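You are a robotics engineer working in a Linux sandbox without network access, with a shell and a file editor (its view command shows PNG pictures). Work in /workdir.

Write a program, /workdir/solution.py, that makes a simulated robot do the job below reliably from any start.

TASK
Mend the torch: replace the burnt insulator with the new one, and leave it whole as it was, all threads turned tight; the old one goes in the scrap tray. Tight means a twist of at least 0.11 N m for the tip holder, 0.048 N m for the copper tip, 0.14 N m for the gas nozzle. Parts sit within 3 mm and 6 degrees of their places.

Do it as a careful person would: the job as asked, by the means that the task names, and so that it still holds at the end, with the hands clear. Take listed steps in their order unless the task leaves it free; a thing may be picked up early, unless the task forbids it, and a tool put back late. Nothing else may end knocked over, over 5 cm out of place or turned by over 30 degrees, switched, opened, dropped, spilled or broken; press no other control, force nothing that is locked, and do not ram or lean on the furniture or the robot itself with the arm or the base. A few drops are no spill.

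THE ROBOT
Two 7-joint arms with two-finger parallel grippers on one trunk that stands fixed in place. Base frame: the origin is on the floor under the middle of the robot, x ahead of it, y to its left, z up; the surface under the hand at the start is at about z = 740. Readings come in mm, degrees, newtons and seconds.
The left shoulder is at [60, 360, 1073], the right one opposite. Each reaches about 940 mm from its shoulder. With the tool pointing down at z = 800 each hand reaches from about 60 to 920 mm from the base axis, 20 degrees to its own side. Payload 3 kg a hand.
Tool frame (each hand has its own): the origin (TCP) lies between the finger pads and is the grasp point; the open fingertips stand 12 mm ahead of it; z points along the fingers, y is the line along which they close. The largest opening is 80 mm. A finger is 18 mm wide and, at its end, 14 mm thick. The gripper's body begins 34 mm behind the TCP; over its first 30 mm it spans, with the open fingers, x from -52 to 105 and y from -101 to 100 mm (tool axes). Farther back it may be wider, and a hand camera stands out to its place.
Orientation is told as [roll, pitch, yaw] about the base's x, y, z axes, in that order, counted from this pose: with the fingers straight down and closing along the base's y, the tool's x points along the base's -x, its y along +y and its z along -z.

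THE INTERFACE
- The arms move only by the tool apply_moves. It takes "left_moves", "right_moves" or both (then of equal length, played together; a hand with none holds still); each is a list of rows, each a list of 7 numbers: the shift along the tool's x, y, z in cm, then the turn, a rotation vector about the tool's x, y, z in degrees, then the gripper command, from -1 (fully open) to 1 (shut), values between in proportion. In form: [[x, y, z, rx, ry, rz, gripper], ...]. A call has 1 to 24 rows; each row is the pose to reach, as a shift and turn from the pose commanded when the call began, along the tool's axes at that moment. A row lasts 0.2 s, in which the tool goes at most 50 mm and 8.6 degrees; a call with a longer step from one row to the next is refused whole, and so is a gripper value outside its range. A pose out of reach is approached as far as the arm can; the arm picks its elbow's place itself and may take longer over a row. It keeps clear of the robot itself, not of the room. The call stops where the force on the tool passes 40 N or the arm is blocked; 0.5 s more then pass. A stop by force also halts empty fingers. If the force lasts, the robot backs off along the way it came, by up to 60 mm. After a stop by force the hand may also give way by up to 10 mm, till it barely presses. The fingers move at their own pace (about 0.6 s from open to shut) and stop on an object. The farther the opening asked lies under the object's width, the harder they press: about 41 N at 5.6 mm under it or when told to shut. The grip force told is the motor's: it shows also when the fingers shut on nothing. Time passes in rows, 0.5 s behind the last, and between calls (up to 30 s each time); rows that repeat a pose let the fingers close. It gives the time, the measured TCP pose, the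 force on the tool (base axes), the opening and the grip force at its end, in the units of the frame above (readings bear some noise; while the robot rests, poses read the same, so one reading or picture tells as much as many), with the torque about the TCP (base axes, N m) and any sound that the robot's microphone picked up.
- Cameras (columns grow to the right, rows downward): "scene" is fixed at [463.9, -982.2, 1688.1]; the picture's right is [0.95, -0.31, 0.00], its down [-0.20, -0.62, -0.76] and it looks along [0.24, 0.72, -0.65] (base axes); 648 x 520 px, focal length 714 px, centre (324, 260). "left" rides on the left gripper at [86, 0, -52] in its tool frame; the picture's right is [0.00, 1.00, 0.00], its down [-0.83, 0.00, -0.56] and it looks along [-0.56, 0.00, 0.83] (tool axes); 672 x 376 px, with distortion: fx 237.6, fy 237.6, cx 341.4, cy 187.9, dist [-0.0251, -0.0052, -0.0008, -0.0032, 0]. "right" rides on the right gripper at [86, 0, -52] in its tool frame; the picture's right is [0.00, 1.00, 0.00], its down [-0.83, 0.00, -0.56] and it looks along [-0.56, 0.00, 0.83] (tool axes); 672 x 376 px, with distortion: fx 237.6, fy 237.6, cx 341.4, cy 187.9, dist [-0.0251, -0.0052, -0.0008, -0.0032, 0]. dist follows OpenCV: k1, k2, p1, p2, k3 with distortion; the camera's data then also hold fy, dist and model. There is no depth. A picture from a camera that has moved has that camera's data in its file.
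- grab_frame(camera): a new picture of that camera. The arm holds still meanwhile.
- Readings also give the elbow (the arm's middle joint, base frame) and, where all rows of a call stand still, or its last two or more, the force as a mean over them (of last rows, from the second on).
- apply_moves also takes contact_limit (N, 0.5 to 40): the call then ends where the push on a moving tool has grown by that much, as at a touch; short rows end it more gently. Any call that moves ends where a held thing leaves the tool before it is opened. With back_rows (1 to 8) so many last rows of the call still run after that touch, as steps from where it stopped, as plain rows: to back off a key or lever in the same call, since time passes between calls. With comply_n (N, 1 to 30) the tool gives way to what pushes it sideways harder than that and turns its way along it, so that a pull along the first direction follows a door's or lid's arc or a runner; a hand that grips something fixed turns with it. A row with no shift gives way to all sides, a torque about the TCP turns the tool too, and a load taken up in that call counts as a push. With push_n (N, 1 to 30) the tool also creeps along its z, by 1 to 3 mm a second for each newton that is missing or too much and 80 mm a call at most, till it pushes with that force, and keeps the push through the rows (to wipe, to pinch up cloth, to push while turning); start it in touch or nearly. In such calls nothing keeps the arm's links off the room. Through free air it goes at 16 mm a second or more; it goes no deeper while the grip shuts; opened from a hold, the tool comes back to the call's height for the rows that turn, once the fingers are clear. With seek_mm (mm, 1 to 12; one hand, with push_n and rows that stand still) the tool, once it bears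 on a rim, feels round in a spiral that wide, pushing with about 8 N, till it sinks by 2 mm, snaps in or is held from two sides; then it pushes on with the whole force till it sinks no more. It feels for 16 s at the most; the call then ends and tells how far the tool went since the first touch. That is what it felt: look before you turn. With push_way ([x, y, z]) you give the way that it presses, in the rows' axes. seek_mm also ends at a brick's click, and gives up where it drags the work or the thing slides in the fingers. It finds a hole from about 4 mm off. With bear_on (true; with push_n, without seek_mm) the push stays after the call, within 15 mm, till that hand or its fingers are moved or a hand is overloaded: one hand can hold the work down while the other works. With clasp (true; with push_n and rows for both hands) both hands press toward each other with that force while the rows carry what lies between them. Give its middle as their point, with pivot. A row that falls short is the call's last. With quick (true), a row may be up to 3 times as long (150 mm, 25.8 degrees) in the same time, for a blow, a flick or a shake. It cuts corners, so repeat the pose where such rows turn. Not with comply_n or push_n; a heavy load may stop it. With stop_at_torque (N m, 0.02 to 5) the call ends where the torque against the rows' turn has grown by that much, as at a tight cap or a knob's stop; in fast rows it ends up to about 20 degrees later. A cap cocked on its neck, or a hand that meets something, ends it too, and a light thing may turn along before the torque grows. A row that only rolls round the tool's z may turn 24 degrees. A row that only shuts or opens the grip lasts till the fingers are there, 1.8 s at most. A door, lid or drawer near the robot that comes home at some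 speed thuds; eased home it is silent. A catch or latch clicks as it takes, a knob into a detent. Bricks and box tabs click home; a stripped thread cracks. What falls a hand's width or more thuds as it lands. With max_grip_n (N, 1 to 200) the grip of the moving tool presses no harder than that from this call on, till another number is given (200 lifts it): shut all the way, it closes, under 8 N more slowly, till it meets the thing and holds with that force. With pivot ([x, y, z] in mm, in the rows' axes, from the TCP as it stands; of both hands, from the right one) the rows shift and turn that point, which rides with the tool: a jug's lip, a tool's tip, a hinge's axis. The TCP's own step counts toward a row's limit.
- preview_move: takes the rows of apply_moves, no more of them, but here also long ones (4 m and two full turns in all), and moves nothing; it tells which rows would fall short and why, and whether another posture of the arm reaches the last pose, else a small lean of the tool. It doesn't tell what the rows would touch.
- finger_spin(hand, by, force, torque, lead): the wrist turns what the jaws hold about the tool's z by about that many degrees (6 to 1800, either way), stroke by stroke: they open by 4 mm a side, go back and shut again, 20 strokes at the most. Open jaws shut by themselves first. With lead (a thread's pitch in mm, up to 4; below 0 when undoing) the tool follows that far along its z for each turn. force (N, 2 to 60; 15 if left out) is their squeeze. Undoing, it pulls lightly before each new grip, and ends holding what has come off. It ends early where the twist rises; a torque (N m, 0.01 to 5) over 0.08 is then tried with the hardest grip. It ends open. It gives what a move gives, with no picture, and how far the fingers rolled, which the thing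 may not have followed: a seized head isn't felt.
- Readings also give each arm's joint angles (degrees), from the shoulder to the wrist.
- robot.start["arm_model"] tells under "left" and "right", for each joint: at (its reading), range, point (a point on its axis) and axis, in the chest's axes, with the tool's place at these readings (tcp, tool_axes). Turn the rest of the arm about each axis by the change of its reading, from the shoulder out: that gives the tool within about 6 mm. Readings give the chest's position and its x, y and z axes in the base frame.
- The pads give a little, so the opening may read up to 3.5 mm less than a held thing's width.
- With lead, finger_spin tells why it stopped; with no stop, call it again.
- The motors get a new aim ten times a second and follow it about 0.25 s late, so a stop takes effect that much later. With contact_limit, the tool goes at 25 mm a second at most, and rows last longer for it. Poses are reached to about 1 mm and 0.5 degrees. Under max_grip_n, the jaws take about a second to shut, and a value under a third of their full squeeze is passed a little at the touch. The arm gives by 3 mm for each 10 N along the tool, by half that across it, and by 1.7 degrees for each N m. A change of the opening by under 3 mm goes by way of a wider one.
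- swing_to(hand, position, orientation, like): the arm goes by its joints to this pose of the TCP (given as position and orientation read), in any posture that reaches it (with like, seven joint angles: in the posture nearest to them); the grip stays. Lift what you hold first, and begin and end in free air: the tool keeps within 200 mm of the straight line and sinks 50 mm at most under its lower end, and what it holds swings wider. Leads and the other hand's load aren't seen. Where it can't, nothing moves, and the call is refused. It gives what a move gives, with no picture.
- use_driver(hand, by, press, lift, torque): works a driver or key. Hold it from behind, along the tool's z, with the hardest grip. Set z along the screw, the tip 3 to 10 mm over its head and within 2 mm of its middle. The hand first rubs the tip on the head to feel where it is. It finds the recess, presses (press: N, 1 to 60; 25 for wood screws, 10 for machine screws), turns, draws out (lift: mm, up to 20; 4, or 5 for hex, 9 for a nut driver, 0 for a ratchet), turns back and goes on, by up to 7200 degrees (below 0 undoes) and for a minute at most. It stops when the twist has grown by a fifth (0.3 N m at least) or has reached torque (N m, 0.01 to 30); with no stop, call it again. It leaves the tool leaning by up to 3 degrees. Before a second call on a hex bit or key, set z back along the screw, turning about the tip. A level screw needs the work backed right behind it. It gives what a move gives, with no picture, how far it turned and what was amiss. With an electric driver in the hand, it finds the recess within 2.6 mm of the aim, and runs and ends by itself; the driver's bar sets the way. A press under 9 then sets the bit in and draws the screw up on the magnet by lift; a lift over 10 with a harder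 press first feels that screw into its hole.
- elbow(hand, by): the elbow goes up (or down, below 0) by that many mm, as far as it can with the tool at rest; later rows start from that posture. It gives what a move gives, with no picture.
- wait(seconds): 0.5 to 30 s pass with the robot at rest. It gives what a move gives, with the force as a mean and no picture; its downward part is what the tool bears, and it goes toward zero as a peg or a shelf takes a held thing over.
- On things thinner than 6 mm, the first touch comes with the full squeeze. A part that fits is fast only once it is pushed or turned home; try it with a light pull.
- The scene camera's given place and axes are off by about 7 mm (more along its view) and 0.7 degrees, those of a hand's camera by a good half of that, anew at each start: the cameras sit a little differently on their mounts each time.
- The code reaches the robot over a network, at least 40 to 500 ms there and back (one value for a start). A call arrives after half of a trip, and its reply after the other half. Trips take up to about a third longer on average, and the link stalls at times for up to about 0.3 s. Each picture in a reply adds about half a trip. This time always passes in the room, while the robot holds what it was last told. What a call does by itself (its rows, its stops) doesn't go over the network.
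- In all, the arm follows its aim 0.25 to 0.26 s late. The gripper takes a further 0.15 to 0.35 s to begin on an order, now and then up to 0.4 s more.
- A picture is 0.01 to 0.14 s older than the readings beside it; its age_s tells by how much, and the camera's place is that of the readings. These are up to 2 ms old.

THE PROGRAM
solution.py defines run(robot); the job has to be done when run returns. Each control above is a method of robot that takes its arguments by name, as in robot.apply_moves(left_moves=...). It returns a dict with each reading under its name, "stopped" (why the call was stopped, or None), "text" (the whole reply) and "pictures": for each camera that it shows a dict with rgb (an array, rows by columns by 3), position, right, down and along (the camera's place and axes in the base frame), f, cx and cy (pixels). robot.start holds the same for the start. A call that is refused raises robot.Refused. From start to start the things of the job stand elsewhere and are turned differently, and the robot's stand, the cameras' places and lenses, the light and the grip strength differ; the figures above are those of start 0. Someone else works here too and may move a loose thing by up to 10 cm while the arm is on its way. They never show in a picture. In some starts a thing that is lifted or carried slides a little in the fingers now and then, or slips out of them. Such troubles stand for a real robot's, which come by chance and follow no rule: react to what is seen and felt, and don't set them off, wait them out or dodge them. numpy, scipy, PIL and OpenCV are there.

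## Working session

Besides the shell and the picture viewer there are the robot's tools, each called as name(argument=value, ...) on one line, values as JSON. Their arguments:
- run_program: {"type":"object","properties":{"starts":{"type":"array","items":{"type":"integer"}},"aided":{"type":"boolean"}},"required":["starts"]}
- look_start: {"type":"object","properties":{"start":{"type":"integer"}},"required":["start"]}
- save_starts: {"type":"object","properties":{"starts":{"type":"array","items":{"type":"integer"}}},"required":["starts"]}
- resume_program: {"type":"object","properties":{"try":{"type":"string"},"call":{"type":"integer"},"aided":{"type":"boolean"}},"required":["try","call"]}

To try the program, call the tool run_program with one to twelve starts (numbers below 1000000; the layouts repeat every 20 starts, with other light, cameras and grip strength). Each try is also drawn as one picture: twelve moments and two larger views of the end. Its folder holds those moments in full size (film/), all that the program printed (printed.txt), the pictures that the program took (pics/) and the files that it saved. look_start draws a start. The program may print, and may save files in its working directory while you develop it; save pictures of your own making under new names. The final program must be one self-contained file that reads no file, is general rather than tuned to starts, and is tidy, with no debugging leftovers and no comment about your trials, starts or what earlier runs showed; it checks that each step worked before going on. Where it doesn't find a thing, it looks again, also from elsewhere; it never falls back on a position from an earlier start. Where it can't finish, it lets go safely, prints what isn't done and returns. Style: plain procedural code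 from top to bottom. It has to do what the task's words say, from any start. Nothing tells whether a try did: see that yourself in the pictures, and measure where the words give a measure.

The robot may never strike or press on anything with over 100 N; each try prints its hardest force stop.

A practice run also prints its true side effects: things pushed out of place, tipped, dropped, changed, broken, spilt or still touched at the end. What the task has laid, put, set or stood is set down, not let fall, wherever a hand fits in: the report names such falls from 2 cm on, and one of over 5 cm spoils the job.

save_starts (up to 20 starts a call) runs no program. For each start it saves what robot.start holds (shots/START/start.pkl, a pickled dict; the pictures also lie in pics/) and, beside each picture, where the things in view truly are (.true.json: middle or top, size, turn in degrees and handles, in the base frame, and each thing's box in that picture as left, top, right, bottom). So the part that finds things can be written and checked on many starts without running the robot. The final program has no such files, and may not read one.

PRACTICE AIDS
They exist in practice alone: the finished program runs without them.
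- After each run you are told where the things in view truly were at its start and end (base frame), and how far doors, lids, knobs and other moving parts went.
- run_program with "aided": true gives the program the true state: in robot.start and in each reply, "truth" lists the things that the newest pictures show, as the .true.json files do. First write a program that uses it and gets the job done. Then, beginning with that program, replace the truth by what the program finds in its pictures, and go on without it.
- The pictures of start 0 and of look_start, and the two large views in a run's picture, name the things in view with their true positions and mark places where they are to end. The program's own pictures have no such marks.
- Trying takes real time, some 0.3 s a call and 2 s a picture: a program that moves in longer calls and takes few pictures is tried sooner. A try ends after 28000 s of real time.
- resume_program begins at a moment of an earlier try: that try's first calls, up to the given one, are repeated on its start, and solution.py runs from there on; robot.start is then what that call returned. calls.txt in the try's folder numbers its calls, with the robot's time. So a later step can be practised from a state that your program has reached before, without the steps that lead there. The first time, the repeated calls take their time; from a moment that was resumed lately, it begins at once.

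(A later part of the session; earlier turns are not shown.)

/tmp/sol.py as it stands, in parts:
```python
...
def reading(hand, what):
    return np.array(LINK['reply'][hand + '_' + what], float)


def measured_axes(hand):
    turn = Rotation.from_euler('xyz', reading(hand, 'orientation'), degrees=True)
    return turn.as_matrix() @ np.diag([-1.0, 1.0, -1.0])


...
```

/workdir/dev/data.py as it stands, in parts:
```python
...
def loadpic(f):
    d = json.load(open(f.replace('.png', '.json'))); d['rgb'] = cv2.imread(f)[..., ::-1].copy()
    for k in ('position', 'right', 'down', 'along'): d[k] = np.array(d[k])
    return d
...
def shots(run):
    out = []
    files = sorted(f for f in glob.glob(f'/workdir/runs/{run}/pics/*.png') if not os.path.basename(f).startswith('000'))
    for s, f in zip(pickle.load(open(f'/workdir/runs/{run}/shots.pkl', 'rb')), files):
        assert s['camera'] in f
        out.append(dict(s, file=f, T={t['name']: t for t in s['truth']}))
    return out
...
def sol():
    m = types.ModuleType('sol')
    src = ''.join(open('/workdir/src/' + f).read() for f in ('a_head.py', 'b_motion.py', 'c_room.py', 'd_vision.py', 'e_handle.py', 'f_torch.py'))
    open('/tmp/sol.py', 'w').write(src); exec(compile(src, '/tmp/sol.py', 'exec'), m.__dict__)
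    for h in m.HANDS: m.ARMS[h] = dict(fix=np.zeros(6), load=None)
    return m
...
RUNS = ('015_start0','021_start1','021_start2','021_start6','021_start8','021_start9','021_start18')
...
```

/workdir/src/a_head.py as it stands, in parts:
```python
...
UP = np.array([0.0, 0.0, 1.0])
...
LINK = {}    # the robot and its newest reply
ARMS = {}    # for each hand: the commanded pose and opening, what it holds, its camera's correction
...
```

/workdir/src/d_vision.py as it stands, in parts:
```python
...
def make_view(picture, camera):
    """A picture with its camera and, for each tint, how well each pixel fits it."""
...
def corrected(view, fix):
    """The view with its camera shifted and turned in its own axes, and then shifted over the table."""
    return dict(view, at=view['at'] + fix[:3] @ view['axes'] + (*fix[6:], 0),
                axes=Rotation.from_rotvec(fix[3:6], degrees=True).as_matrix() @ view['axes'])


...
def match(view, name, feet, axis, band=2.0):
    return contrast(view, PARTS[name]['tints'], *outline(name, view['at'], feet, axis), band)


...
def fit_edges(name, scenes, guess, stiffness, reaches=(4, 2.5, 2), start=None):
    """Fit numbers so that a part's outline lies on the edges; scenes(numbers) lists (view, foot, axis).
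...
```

View /tmp/c.png

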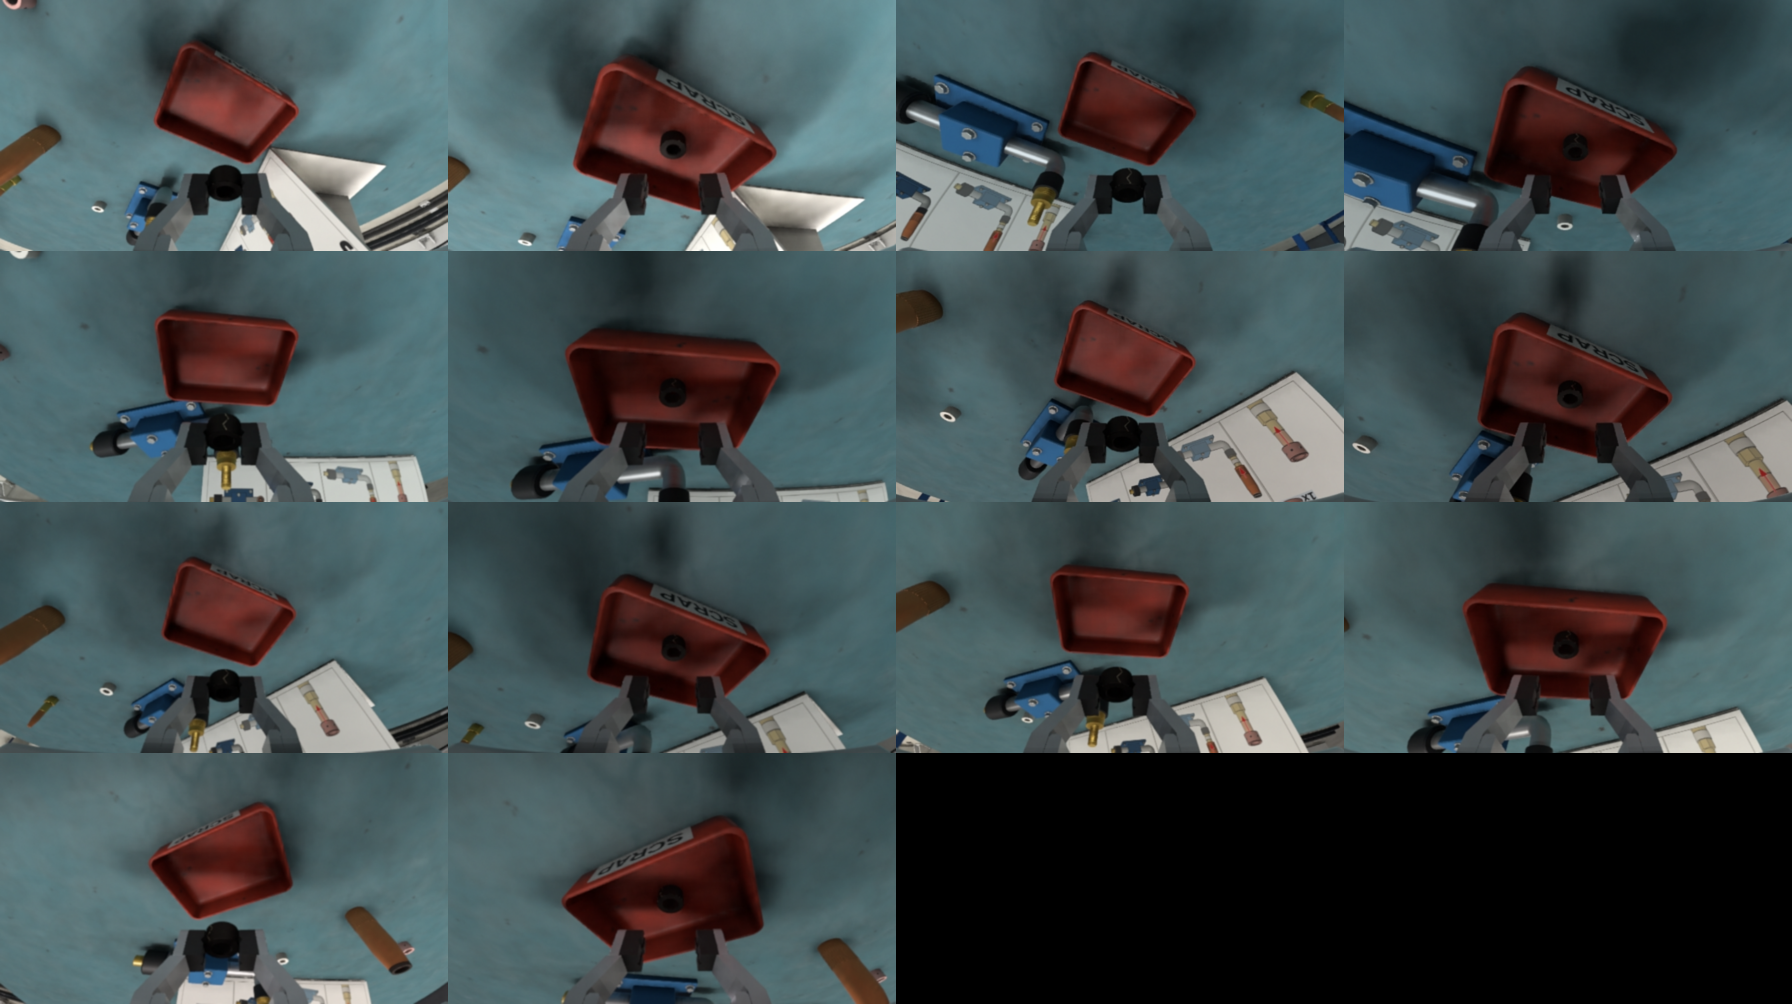

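```bash
cd /workdir; cat runs/*/log.txt runs/*/printed.txt 2>/dev/null | grep -o -E "(row [0-9]+( of [0-9]+)?:|stopped)[^[]{0,110}" | sed -E 's/[0-9.]+/N/g' | sort | uniq -c | sort -rn | head -20; grep -v PIC runs/021_start2/log.txt | cut -c1-170 | sed -n '100,215p'
```

```text
     10 stopped in row N (right hand): the torque grew by the amount asked; the commanded pose is now the measured one N
      6 stopped in row N (right hand): the force on the tool changed by as much as was asked; the commanded pose now lies on 
      4 stopped in row N (right hand): the force on the tool passed its limit at N N (the readings are from after the stop);
      3 stopped in row N (right hand): the force on the tool changed by as much as was asked; the  
      3 row N: the arm is stretched; short by N mm and N degrees)']
      2 stopped: it has come off its thread and is still held']
      2 stopped in row N (right hand): the held thing left the tool; the commanded pose is now the measured one']
      2 stopped in row N (right hand): the held thing left the tool; the commanded pose is now the measured one 
      2 stopped in row N (left hand): the torque grew by the amount asked; the commanded pose is now the measured one N
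      2 row N: the arm is stretc']
      1 stopped': None, 'text': 'right hand would fall short: row N (row N: the arm is stretched; short by N mm and N d
      1 stopped', 'text', 'taken', 'truth', 'pictures'])
      1 stopped in row N (right hand): the force on the tool passed its limit at N N (the reading 
      1 row N: the arm would meet']
      1 row N: the arm would meet the other arm; short by N mm and N degrees)']
      1 row N: the arm would me']
      1 row N: the arm is stretched; short by N mm and N degrees; no clear posture reaches the last pose from here)', 
119 253 r slide_on<put_on [759.0, -99.1, 858.0] [0.1, 0.1, 20.4] F[0.0, 0.2, 0.1] T-0.01 op19.4/21  
120 257 r lower_until_touch<slide_on<put_on [759.8, -99.6, 833.0] [0.1, 0.1, 20.3] F[0.8, 1.0, -0.4] T-0.01 op19.4/20 row 15 : F changed by as much as was asked; the comm
   # new foot at 817.9 for 818.0
122 259 r set_gap<let_go<put_on [759.7, -98.7, 833.0] [0.2, 0.1, 20.3] F[-0.4, -0.5, 0.5] T-0.01 op32.3/0  
123 261 r let_go<put_on [758.9, -99.3, 869.5] [0.2, 0.1, 20.3] F[0.0, 0.0, -0.7] T0.02 op32.3/0  
125 262 r travel<pick_up<fetch [759.9, -99.0, 884.2] [0.1, 0.1, 20.3] F[-0.4, -0.4, -0.6] T-0.01 op32.3/0  
126 265 r travel<pick_up<fetch [563.5, 152.0, 885.3] [-0.3, -0.1, 45.3] F[-0.1, 0.2, -0.7] T-0.02 op42.4/0  
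127 266 r travel<pick_up<fetch [562.7, 151.4, 840.9] [0.1, -0.1, 45.4] F[-0.4, -0.3, -0.2] T-0.02 op42.4/0  
129 268 r pick_up<fetch<screw_on [560.1, 151.3, 817.0] [-0.2, 0.1, 45.5] F[0.0, -0.5, 0.0] T0.01 op26.4/0  
130 271 r pick_up<fetch<screw_on [560.7, 151.4, 766.3] [-0.2, 0.1, 45.5] F[0.0, -0.2, 0.8] T0.02 op26.4/0  
131 273 r set_gap<pick_up<fetch [560.5, 151.5, 766.5] [0.0, -0.1, 45.5] F[0.4, 0.8, -0.6] T0.01 op12.6/28  
132 274 r pick_up<fetch<screw_on [560.2, 150.7, 794.5] [0.0, 0.0, 45.5] F[1.5, -0.1, -0.6] T-0.02 op12.6/27  
134 276 r travel<slide_on<screw_on [561.3, 149.8, 885.6] [0.0, 0.0, 45.5] F[0.1, -0.4, -1.0] T0.01 op12.6/27  
135 280 r travel<slide_on<screw_on [759.0, -100.4, 886.5] [0.1, 0.3, 110.0] F[-0.1, -0.1, -1.3] T-0.02 op12.6/27  
137 282 r slide_on<screw_on [759.8, -100.5, 869.0] [0.0, 0.0, 110.3] F[-0.1, -1.5, -0.5] T0.01 op12.6/27  
138 283 r lower_until_touch<slide_on<screw_on [759.8, -99.9, 862.6] [0.0, 0.0, 110.3] F[0.1, 0.5, 0.0] T-0.01 op12.5/27 row 4 : F changed by as much as was asked; the com
   # holder foot at 836.1 for 836.0
140 287 r screw_on [760.0, -99.9, 862.0] [0.1, -0.1, -69.0] F[-0.7, -3.4, -0.2] T-0.04 op12.5/27  
141 288 r comes_off<screw_on [760.0, -99.9, 862.1] [-0.1, -0.1, -69.1] F[-0.8, -2.9, -6.8] T0.04 op12.5/27  
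142 289 r comes_off<screw_on [760.0, -99.9, 862.1] [0.0, -0.2, -69.1] F[-1.3, -2.5, 0.6] T0.00 op12.5/28  
143 295 r stroke<screw_on [760.0, -100.3, 860.8] [0.0, -0.1, -69.8] F[-0.8, -3.2, 0.6] T0.00 op12.3/42  
144 301 r stroke<screw_on [760.0, -100.3, 859.9] [0.1, 0.0, -70.1] F[3.5, 0.4, 0.2] T-0.03 op12.3/42  
145 307 r stroke<screw_on [760.0, -100.1, 859.9] [0.0, -0.1, -70.0] F[-0.5, -3.0, 2.3] T-0.02 op12.3/42  
146 313 r stroke<screw_on [760.3, -100.4, 858.1] [0.0, -0.2, -70.0] F[0.4, -3.0, 0.5] T0.00 op12.3/42  
147 319 r stroke<screw_on [760.0, -100.4, 857.3] [0.0, -0.1, -69.7] F[0.0, -2.7, 0.4] T-0.02 op12.3/42  
148 325 r stroke<screw_on [760.4, -100.4, 856.6] [0.1, -0.1, -69.8] F[-0.5, -2.8, -0.7] T-0.03 op12.3/42  
149 331 r stroke<screw_on [760.0, -99.8, 856.0] [0.1, -0.2, -69.7] F[-0.8, -1.7, 1.8] T-0.04 op12.3/42  
150 335 r stroke<screw_on [760.0, -99.7, 856.2] [0.0, 0.2, 100.4] F[-1.7, -2.5, -0.2] T-0.03 op12.1/42 row 14 : the torque grew by the amount asked; the commanded  
   # holder turned 1449.9889686718257
152 337 r set_gap<leave_torch<tighten_holder [760.0, -99.4, 856.1] [0.0, 0.2, 100.0] F[0.8, 0.2, 0.2] T-0.01 op27.0/0  
153 339 r leave_torch<tighten_holder [759.0, -99.6, 925.6] [0.0, 0.2, 100.0] F[-0.3, 0.2, 0.0] T0.01 op27.0/0  
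154 341 r travel<tighten_holder [740.4, -140.6, 926.6] [-0.1, -47.0, 64.9] F[-0.4, 0.0, 0.1] T-0.02 op30.0/0  
155 342 r travel<tighten_holder [740.8, -140.7, 916.2] [0.0, -47.0, 65.0] F[-1.2, -0.8, -0.1] T-0.01 op30.0/0  
156 344 r tighten_holder [750.5, -119.7, 867.6] [0.0, -47.0, 65.0] F[0.3, 0.7, -0.5] T0.03 op30.0/0  
157 347 r tighten_holder [760.1, -99.6, 846.7] [0.0, -47.0, 65.0] F[0.3, -0.8, -1.3] T-0.02 op30.0/0  
158 349 r set_gap<tighten_holder [760.1, -99.9, 846.7] [0.0, -47.0, 65.0] F[-0.1, -1.1, -0.9] T0.01 op16.5/42  
160 350 r turn_tight<tighten_holder [760.1, -99.9, 846.7] [0.0, -47.0, 62.7] F[-3.2, -0.8, 1.1] T0.00 op16.5/42  
161 351 r turn_tight<tighten_holder [760.1, -99.9, 846.7] [-0.1, -47.0, 60.2] F[-0.1, -0.9, -0.4] T-0.02 op16.5/42  
162 352 r turn_tight<tighten_holder [760.1, -99.9, 846.7] [-0.1, -47.0, 57.7] F[1.1, -1.2, -0.2] T0.03 op16.5/42  
163 353 r turn_tight<tighten_holder [760.1, -99.9, 846.7] [-0.1, -47.0, 55.2] F[0.1, -0.9, -0.4] T0.01 op16.5/42  
164 354 r turn_tight<tighten_holder [760.1, -99.9, 846.7] [0.0, -47.0, 52.5] F[-0.1, -2.3, 0.5] T0.09 op16.5/42  
165 355 r turn_tight<tighten_holder [760.1, -99.9, 846.7] [-0.1, -47.0, 50.1] F[0.7, -1.2, -0.1] T0.17 op16.5/42  
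166 357 r mean_twist<turn_tight<tighten_holder [760.1, -99.9, 846.7] [-0.1, -47.0, 50.0] F[-0.2, -1.9, 0.0] T0.00 op16.5/41  
167 358 r mean_twist<turn_tight<tighten_holder [760.1, -99.9, 846.7] [0.0, -47.0, 50.0] F[0.9, -1.6, -0.8] T0.03 op16.5/42  
168 359 r turn_tight<tighten_holder [760.1, -99.9, 846.7] [-0.1, -47.0, 47.9] F[0.6, -1.8, 0.1] T0.17 op16.5/42  
169 360 r mean_twist<turn_tight<tighten_holder [760.1, -99.9, 846.7] [0.0, -47.0, 47.7] F[-0.3, -1.5, -0.3] T0.13 op16.5/42  
170 361 r mean_twist<turn_tight<tighten_holder [760.1, -99.9, 846.7] [-0.1, -47.0, 47.7] F[-0.6, 0.7, -0.2] T0.07 op16.5/42  
171 362 r turn_tight<tighten_holder [760.1, -99.9, 846.7] [-0.1, -47.0, 45.6] F[0.5, -1.0, -0.4] T0.17 op16.5/43  
172 364 r mean_twist<turn_tight<tighten_holder [760.1, -99.9, 846.7] [-0.1, -47.0, 45.2] F[1.2, 0.1, -0.7] T0.19 op16.5/42  
173 365 r mean_twist<turn_tight<tighten_holder [760.1, -99.9, 846.7] [-0.1, -47.0, 45.2] F[-1.1, -0.1, 0.8] T0.06 op16.5/42  
174 366 r turn_tight<tighten_holder [760.1, -99.9, 846.8] [-0.1, -47.0, 43.0] F[1.4, -0.1, 0.6] T0.40 op16.5/42  
175 367 r mean_twist<turn_tight<tighten_holder [760.1, -99.9, 846.7] [-0.1, -47.0, 42.6] F[-0.3, -0.4, 0.3] T0.12 op16.5/42  
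176 368 r mean_twist<turn_tight<tighten_holder [760.1, -99.9, 846.8] [-0.1, -47.0, 42.6] F[0.1, -1.0, 0.0] T0.12 op16.5/42  
177 369 r turn_tight<tighten_holder [760.2, -99.9, 846.7] [-0.1, -47.0, 40.8] F[2.0, -0.6, 1.7] T0.35 op16.5/42  
178 371 r mean_twist<turn_tight<tighten_holder [760.2, -99.9, 846.8] [-0.1, -47.0, 40.4] F[3.3, 0.2, 3.7] T0.19 op16.5/42  
179 372 r mean_twist<turn_tight<tighten_holder [760.2, -99.9, 846.8] [-0.1, -47.0, 40.3] F[1.2, -1.2, 3.5] T0.20 op16.5/42  
180 373 r turn_tight<tighten_holder [760.3, -99.8, 846.7] [-0.2, -47.1, 38.4] F[1.6, -1.1, 3.7] T0.42 op16.3/42  
181 374 r mean_twist<turn_tight<tighten_holder [760.3, -99.8, 846.7] [-0.2, -47.2, 38.0] F[-0.3, -1.5, 3.8] T0.20 op16.3/42  
182 376 r mean_twist<turn_tight<tighten_holder [760.3, -99.8, 846.7] [-0.2, -47.2, 37.9] F[1.3, -0.7, 3.3] T0.18 op16.3/42  
   # holder tight True 27.5
183 377 r set_gap<tighten_holder [760.3, -99.8, 846.7] [-0.2, -47.2, 38.0] F[-0.3, -0.2, -0.3] T0.02 op29.5/0  
184 380 r tighten_holder [724.9, -127.2, 915.9] [-0.1, -47.2, 37.4] F[0.3, -0.2, 0.0] T0.02 op29.5/0  
186 381 r travel<reach_onto_torch<tighten_tip [724.5, -127.7, 920.8] [-0.2, -47.2, 37.5] F[0.0, -0.3, -0.2] T0.01 op29.5/0  
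187 383 r travel<reach_onto_torch<tighten_tip [759.7, -99.7, 921.5] [-0.1, 0.2, 49.9] F[-0.2, 0.5, -0.3] T-0.03 op29.5/0  
188 386 r reach_onto_torch<tighten_tip [760.1, -99.5, 873.1] [-0.1, 0.1, 49.9] F[0.1, -0.4, 0.2] T0.00 op29.5/0  
189 388 r set_gap<tighten_tip [760.2, -99.7, 873.3] [0.0, 0.1, 50.1] F[-0.6, -0.5, 1.0] T0.05 op11.5/42  
190 389 r tighten_tip [760.3, -99.6, 873.3] [0.0, 0.1, 45.0] F[-0.1, 0.0, 0.1] T-0.06 op11.5/42 row 3 : the torque grew by the amount asked; the commanded p 
   # tip stopped in row 3 (right hand): the torque grew by the amount asked; the commanded pose is now the measured one 5.388968671825793
191 391 r set_gap<leave_torch<tighten_tip [760.3, -99.6, 873.3] [0.0, 0.1, 45.0] F[0.0, 0.8, -0.3] T0.00 op26.3/0  
192 393 r leave_torch<tighten_tip [759.7, -100.6, 924.9] [0.0, 0.1, 45.0] F[-0.1, -0.3, 0.2] T-0.01 op26.3/0  
194 396 r travel<pick_up<fetch [601.4, -330.2, 924.4] [0.1, -0.2, 3.5] F[0.6, 0.5, 0.7] T0.01 op50.4/0  
195 398 r travel<pick_up<fetch [601.4, -331.1, 800.3] [0.1, -0.3, 3.5] F[-0.1, 0.1, 0.3] T0.03 op50.4/0  
197 400 r pick_up<fetch<put_on [601.1, -331.1, 775.5] [0.1, -0.1, 3.5] F[-0.1, -0.3, -0.6] T-0.02 op34.3/0  
198 402 r settle<pick_up<fetch [600.7, -331.1, 776.0] [0.1, -0.1, 3.5] F[-0.2, 0.2, -0.4] T-0.01 op34.3/0  
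199 403 r settle<pick_up<fetch [600.0, -330.7, 774.7] [0.1, -0.1, 3.5] F[0.2, 0.8, 0.0] T0.01 op34.3/0  
200 404 r pick_up<fetch<put_on [600.5, -330.6, 755.5] [0.1, -0.1, 3.5] F[0.3, 0.6, 0.3] T-0.01 op34.3/0  
201 406 r settle<pick_up<fetch [600.3, -330.5, 755.5] [0.1, -0.1, 3.5] F[-0.9, 0.0, -0.5] T0.01 op34.3/0  
202 407 r settle<pick_up<fetch [599.9, -330.3, 755.2] [0.1, -0.1, 3.5] F[0.5, 0.4, -0.2] T-0.02 op34.3/0  
203 409 r set_gap<pick_up<fetch [600.0, -330.3, 755.3] [0.1, -0.1, 3.5] F[0.1, -0.5, -0.3] T-0.03 op19.3/20  
204 410 r pick_up<fetch<put_on [599.4, -330.5, 785.0] [0.1, -0.1, 3.5] F[0.0, 0.3, -0.1] T0.02 op19.3/20  
206 413 r travel<slide_on<put_on [599.6, -331.7, 938.4] [0.1, -0.1, 3.5] F[-0.6, 0.4, -0.4] T-0.01 op19.3/20  
207 416 r travel<slide_on<put_on [760.6, -100.3, 938.8] [0.0, -0.1, 20.6] F[0.1, 0.7, 0.6] T-0.01 op19.3/20  
208 417 r travel<slide_on<put_on [761.0, -100.2, 924.0] [0.0, -0.1, 20.5] F[0.1, -0.1, 0.5] T0.00 op19.3/20  
210 419 r slide_on<put_on [761.5, -100.2, 905.2] [0.0, -0.1, 20.5] F[-0.7, -0.7, 0.3] T0.03 op19.3/20  
211 424 r lower_until_touch<slide_on<put_on [761.2, -99.3, 872.2] [0.0, -0.1, 20.5] F[-0.6, 0.4, 0.1] T-0.01 op19.3/20 row 20 : F changed by as much as was asked; the com
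   # diffuser foot at 856.9 for 842.0
212 427 r slide_on<put_on [760.3, -99.7, 857.0] [0.0, -0.1, 20.5] F[0.5, -0.9, 0.9] T-0.03 op19.3/20 row 2 : it sank and bears again, or is held from two sides;  ['the ri
   # diffuser after seek 841.7
214 429 r set_gap<let_go<put_on [760.3, -99.7, 856.9] [0.0, -0.1, 20.5] F[1.1, 0.5, 0.5] T0.01 op32.2/0  
215 430 r let_go<put_on [760.5, -99.6, 896.0] [0.0, -0.1, 20.5] F[-0.7, 0.3, 0.1] T-0.02 op32.2/0  
217 432 r travel<pick_up<fetch [761.4, -99.6, 927.5] [0.0, 0.0, 20.5] F[0.0, -0.1, -0.7] T0.02 op32.2/0  
218 434 r travel<pick_up<fetch [509.4, 1.3, 926.4] [-0.1, 0.1, 38.8] F[0.5, -0.2, -0.5] T0.01 op58.3/0  
219 435 r travel<pick_up<fetch [508.1, 0.0, 868.1] [0.1, 0.2, 38.8] F[-1.1, 0.0, -1.0] T0.00 op58.3/0  
221 437 r pick_up<fetch<screw_on [509.6, 0.5, 842.4] [-0.1, 0.0, 38.8] F[-0.1, -0.4, 0.3] T0.00 op42.3/0  
222 440 r pick_up<fetch<screw_on [509.1, 0.6, 798.1] [-0.1, 0.0, 38.8] F[-0.4, -0.4, -0.5] T-0.02 op42.3/0  
223 443 r set_gap<pick_up<fetch [509.1, 0.7, 798.3] [-0.1, 0.0, 38.8] F[-0.3, 0.0, 0.0] T-0.01 op28.3/25  
224 444 r pick_up<fetch<screw_on [509.3, 0.7, 828.9] [0.0, 0.0, 38.8] F[0.1, -0.1, -0.2] T0.03 op28.3/25  
226 447 r travel<slide_on<screw_on [509.4, 1.0, 981.5] [0.0, 0.1, 38.8] F[0.3, -0.3, -2.4] T0.01 op28.3/25  
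227 450 r travel<slide_on<screw_on [760.9, -98.3, 981.4] [-0.1, 0.0, 110.2] F[0.2, -0.2, -1.3] T0.01 op28.3/25  
228 451 r travel<slide_on<screw_on [760.2, -98.7, 967.5] [-0.1, -0.1, 110.2] F[-0.6, 0.3, -1.0] T-0.01 op28.3/25  
230 453 r slide_on<screw_on [760.3, -98.8, 947.9] [-0.1, -0.1, 110.2] F[0.0, 0.1, -0.8] T0.00 op28.3/25  
231 454 r settle<slide_on<screw_on [760.7, -99.6, 947.9] [-0.1, -0.1, 110.2] F[0.4, -0.8, -1.1] T-0.01 op28.3/25  
232 460 r lower_until_touch<slide_on<screw_on [761.4, -99.5, 899.8] [-0.1, -0.1, 110.2] F[-0.5, 0.0, -2.8] T0.02 op28.3/25  
233 464 r lower_until_touch<slide_on<screw_on [760.5, -100.6, 869.7] [0.0, -0.1, 110.2] F[-0.5, -0.9, -2.8] T0.03 op28.1/24 row 16 : F changed by as much as was asked; th
   # nozzle foot at 811.4 for 812.0
235 467 r screw_on [759.9, -99.5, 869.0] [-0.1, 0.0, -69.5] F[-3.9, -1.8, -2.1] T-0.02 op28.1/24  
236 469 r comes_off<screw_on [759.9, -99.5, 869.0] [-0.1, 0.0, -69.5] F[-2.2, -0.9, -9.8] T-0.02 op28.1/24  
237 470 r comes_off<screw_on [759.9, -99.5, 869.0] [-0.1, 0.0, -69.4] F[-5.0, -1.8, -3.6] T0.01 op28.1/24  
238 476 r stroke<screw_on [759.7, -99.3, 868.1] [0.0, 0.1, -69.4] F[-4.4, -0.3, 1.4] T-0.06 op28.0/42  
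239 483 r stroke<screw_on [760.1, -100.1, 866.7] [-0.1, -0.1, -69.9] F[-0.9, -2.7, 0.4] T0.03 op28.1/42  
240 489 r stroke<screw_on [760.0, -100.0, 866.6] [0.1, -0.1, -69.9] F[-0.6, -0.5, -0.2] T-0.02 op28.0/42  
241 495 r stroke<screw_on [760.0, -99.7, 865.1] [0.0, 0.2, -69.8] F[-0.5, 1.1, -0.8] T0.04 op28.0/41  
242 501 r stroke<screw_on [760.3, -100.2, 864.6] [-0.1, -0.1, -56.1] F[-1.2, -0.7, 1.6] T0.11 op28.0/42 row 20 : the torque grew by the amount asked; the commanded  
   # nozzle turned 1066.488968671826
244 506 r stroke<tighten_nozzle [759.8, -100.1, 864.0] [0.0, 0.2, 110.6] F[0.2, -0.1, -1.3] T0.05 op28.4/42  
245 507 r turn_tight<tighten_nozzle [759.8, -100.1, 864.0] [0.0, 0.2, 108.4] F[-0.8, -0.9, 0.1] T0.19 op28.4/42  
```

```bash
cd /workdir; grep -B3 -A1 "held thing left" runs/*/log.txt runs/*/printed.txt | cut -c1-260 | head -30; grep -h "the ri" runs/021_start2/log.txt | cut -c150-500; grep -h "would meet" runs/*/log.txt | cut -c1-400
```

```text
runs/007_start0/printed.txt-stroke t 215.0 [760.3, -99.5, 857.5] [0.0, 0.2, 60.3] F [1.5, 3.1, 2.2] T [-0.02, 0.05, 0.02] op 12.1 40.7  
runs/007_start0/printed.txt-pull t 216.4 [760.3, -99.5, 857.5] [0.0, 0.2, 60.2] F [2.57, 3.39, -1.4] T [0.0, -0.03, 0.02] op 12.1 40.9  
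runs/007_start0/printed.txt-  truth nins [674, -246, 746] y96 t0; gdif [619, -37, 747] y-90 t0; thol [760, -100, 846] y-30 t0; ctip [760, -100, 871] y-30 t0; gnoz [619, -102, 781] y-105 t0; bins [760, -100, 824] y-90 t0
runs/007_start0/printed.txt:go t 218.9 [763.1, -99.7, 909.1] [-0.3, -0.1, 60.1] F [-0.2, 0.4, -0.2] T [0.02, 0.02, 0.04] op 0.0 30.6 stopped in row 5 (right hand): the held thing left the tool; the commanded pose is now the measured one ['stopped in row 5 (rig
runs/007_start0/printed.txt-  truth nins [674, -246, 746] y96 t0; gdif [619, -37, 747] y-90 t0; thol [760, -100, 846] y-31 t0; ctip [760, -100, 871] y-31 t0; gnoz [619, -102, 781] y-105 t0; bins [760, -100, 824] y-90 t0
runs/007_start0/printed.txt:go t 219.8 [762.6, -99.9, 909.1] [-0.2, -0.1, 60.0] F [-0.7, -0.4, -0.6] T [0.02, 0.01, 0.0] op 0.0 31.4 stopped in row 1 (right hand): the held thing left the tool; the commanded pose is now the measured one ['stopped in row 1 (rig
runs/007_start0/printed.txt-  truth nins [674, -246, 746] y96 t0; gdif [619, -37, 747] y-90 t0; thol [760, -100, 846] y-31 t0; ctip [760, -100, 871] y-31 t0; gnoz [619, -102, 781] y-105 t0; bins [760, -100, 824] y-90 t0
 two sides;  ['the right tool went since the first touch: [-0.8, -0.2, -15.1]']
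119 251 l set_down<park<fetch [444.2, -211.8, 847.3] [0.2, 18.2, -81.3] F[-0.2, -0.8, -0.5] T-0.01 op19.5/18  ['left hand out of reach, approached as far as the arm can: row 1 (row 1: the arm would meet']
```

```bash
cd /workdir/src; cat >> d_vision.py <<'E'


def find_load(view, hand):
    """How the held part has slid between the pads: along the tool's x and z, and its turn about y."""
    load, place, axes = ARMS[hand]['load'], reading(hand, 'position'), measured_axes(hand)
    name = load['name']

    def posed(x, z, turn):
        turned = Rotation.from_euler('y', turn, degrees=True).as_matrix()
        return place + (turned @ load['foot'] + np.stack([x, 0 * x, z], -1)) @ axes.T, axes @ turned @ load['axis']

    x, z = (plane.ravel() for plane in np.meshgrid(np.arange(-10.0, 11), np.arange(-8.0, 21)))
    turns = np.arange(-45, 46, 3)
    scores = np.array([match(view, name, *posed(x, z, turn), 1.5) - 0.008 * np.hypot(x, z) - 0.003 * abs(turn)
                       for turn in turns])
    turn, index = np.unravel_index(np.argmax(scores), scores.shape)
    slide, share = fit_edges(name, lambda slide: [(view, *posed(*slide))], np.zeros(3), np.array([0.5, 0.5, 0.25]),
                             start=(x[index], z[index], turns[turn]))
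    LINK['dbg'] = x[index], z[index], turns[turn], scores.max(), share
    return slide
E
cd ..; cat > dev/t_load.py <<'E'
import sys, time; sys.path.insert(0,'/workdir/dev')
from data import *
s = sol(); UP = s.UP; FIX=pickle.load(open('/tmp/fix.pkl','rb')); ims=[]; R_={}
for r in RUNS:
    A=shots(r); h=A[-1]['camera']
    for x in A:
        if not 'sight_load' in x['where'] or x['camera']!=h: continue
        v=s.corrected(s.make_view(loadpic(x['file']),h),FIX[r]); s.LINK['reply']=x['reply']; s.ARMS[h]=x['arm']; t=time.time()
        d=s.find_load(v,h); R_.setdefault(x['arm']['load']['name'],[]).append(np.r_[d,s.LINK['dbg']])
for n,a in R_.items():
    a=np.array(a); print(n,len(a),'mean',a.mean(0),'\n   std',a.std(0),'\n   min',a.min(0),'\n   max',a.max(0))
print(time.time()-t)
E
python dev/t_load.py
```

```text
nozzle 20 mean [ 0.54 -0.37  0.28  1.3   2.4  -2.7   0.68  0.58] 
   std [1.67 2.45 1.53 1.52 2.63 2.67 0.03 0.14] 
   min [ -2.51  -3.74  -2.76  -1.    -1.   -12.     0.61   0.28] 
   max [ 4.04  6.46  2.99  6.   11.    0.    0.73  0.89]
diffuser 20 mean [ 0.32  0.5   0.42 -0.55  0.95  0.    0.84  0.7 ] 
   std [0.86 0.56 1.15 1.07 0.59 1.9  0.06 0.16] 
   min [-1.17 -0.66 -1.08 -3.    0.   -6.    0.7   0.39] 
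   max [2.29 1.69 2.32 1.   2.   3.   0.93 0.93]
holder 20 mean [-0.38  1.28 -1.69  0.05  2.85 -5.7   0.92  0.53] 
   std [1.04 1.53 2.65 0.74 1.15 4.01 0.03 0.14] 
   min [ -2.16  -1.26  -8.08  -2.     1.   -12.     0.86   0.19] 
   max [1.8  4.46 2.16 1.   5.   0.   0.96 0.74]
burnt 7 mean [-0.22  0.34  0.56 -1.14  2.14 -5.14  0.68  0.78] 
   std [ 0.8   0.53  0.74  3.36  2.29 15.19  0.05  0.12] 
   min [ -1.6   -0.6   -0.56  -8.     0.   -42.     0.61   0.56] 
   max [1.17 0.84 1.57 4.   6.   6.   0.77 0.9 ]
new 10 mean [0.96 1.58 1.   1.7  1.6  0.9  0.56 0.59] 
   std [ 1.48  2.18  2.15  5.18  4.2  12.23  0.18  0.22] 
   min [ -0.49  -0.46  -1.33 -10.    -3.   -24.     0.28   0.35] 
   max [ 4.51  5.93  5.62 10.   11.   27.    0.92  0.92]
0.5847809314727783
```

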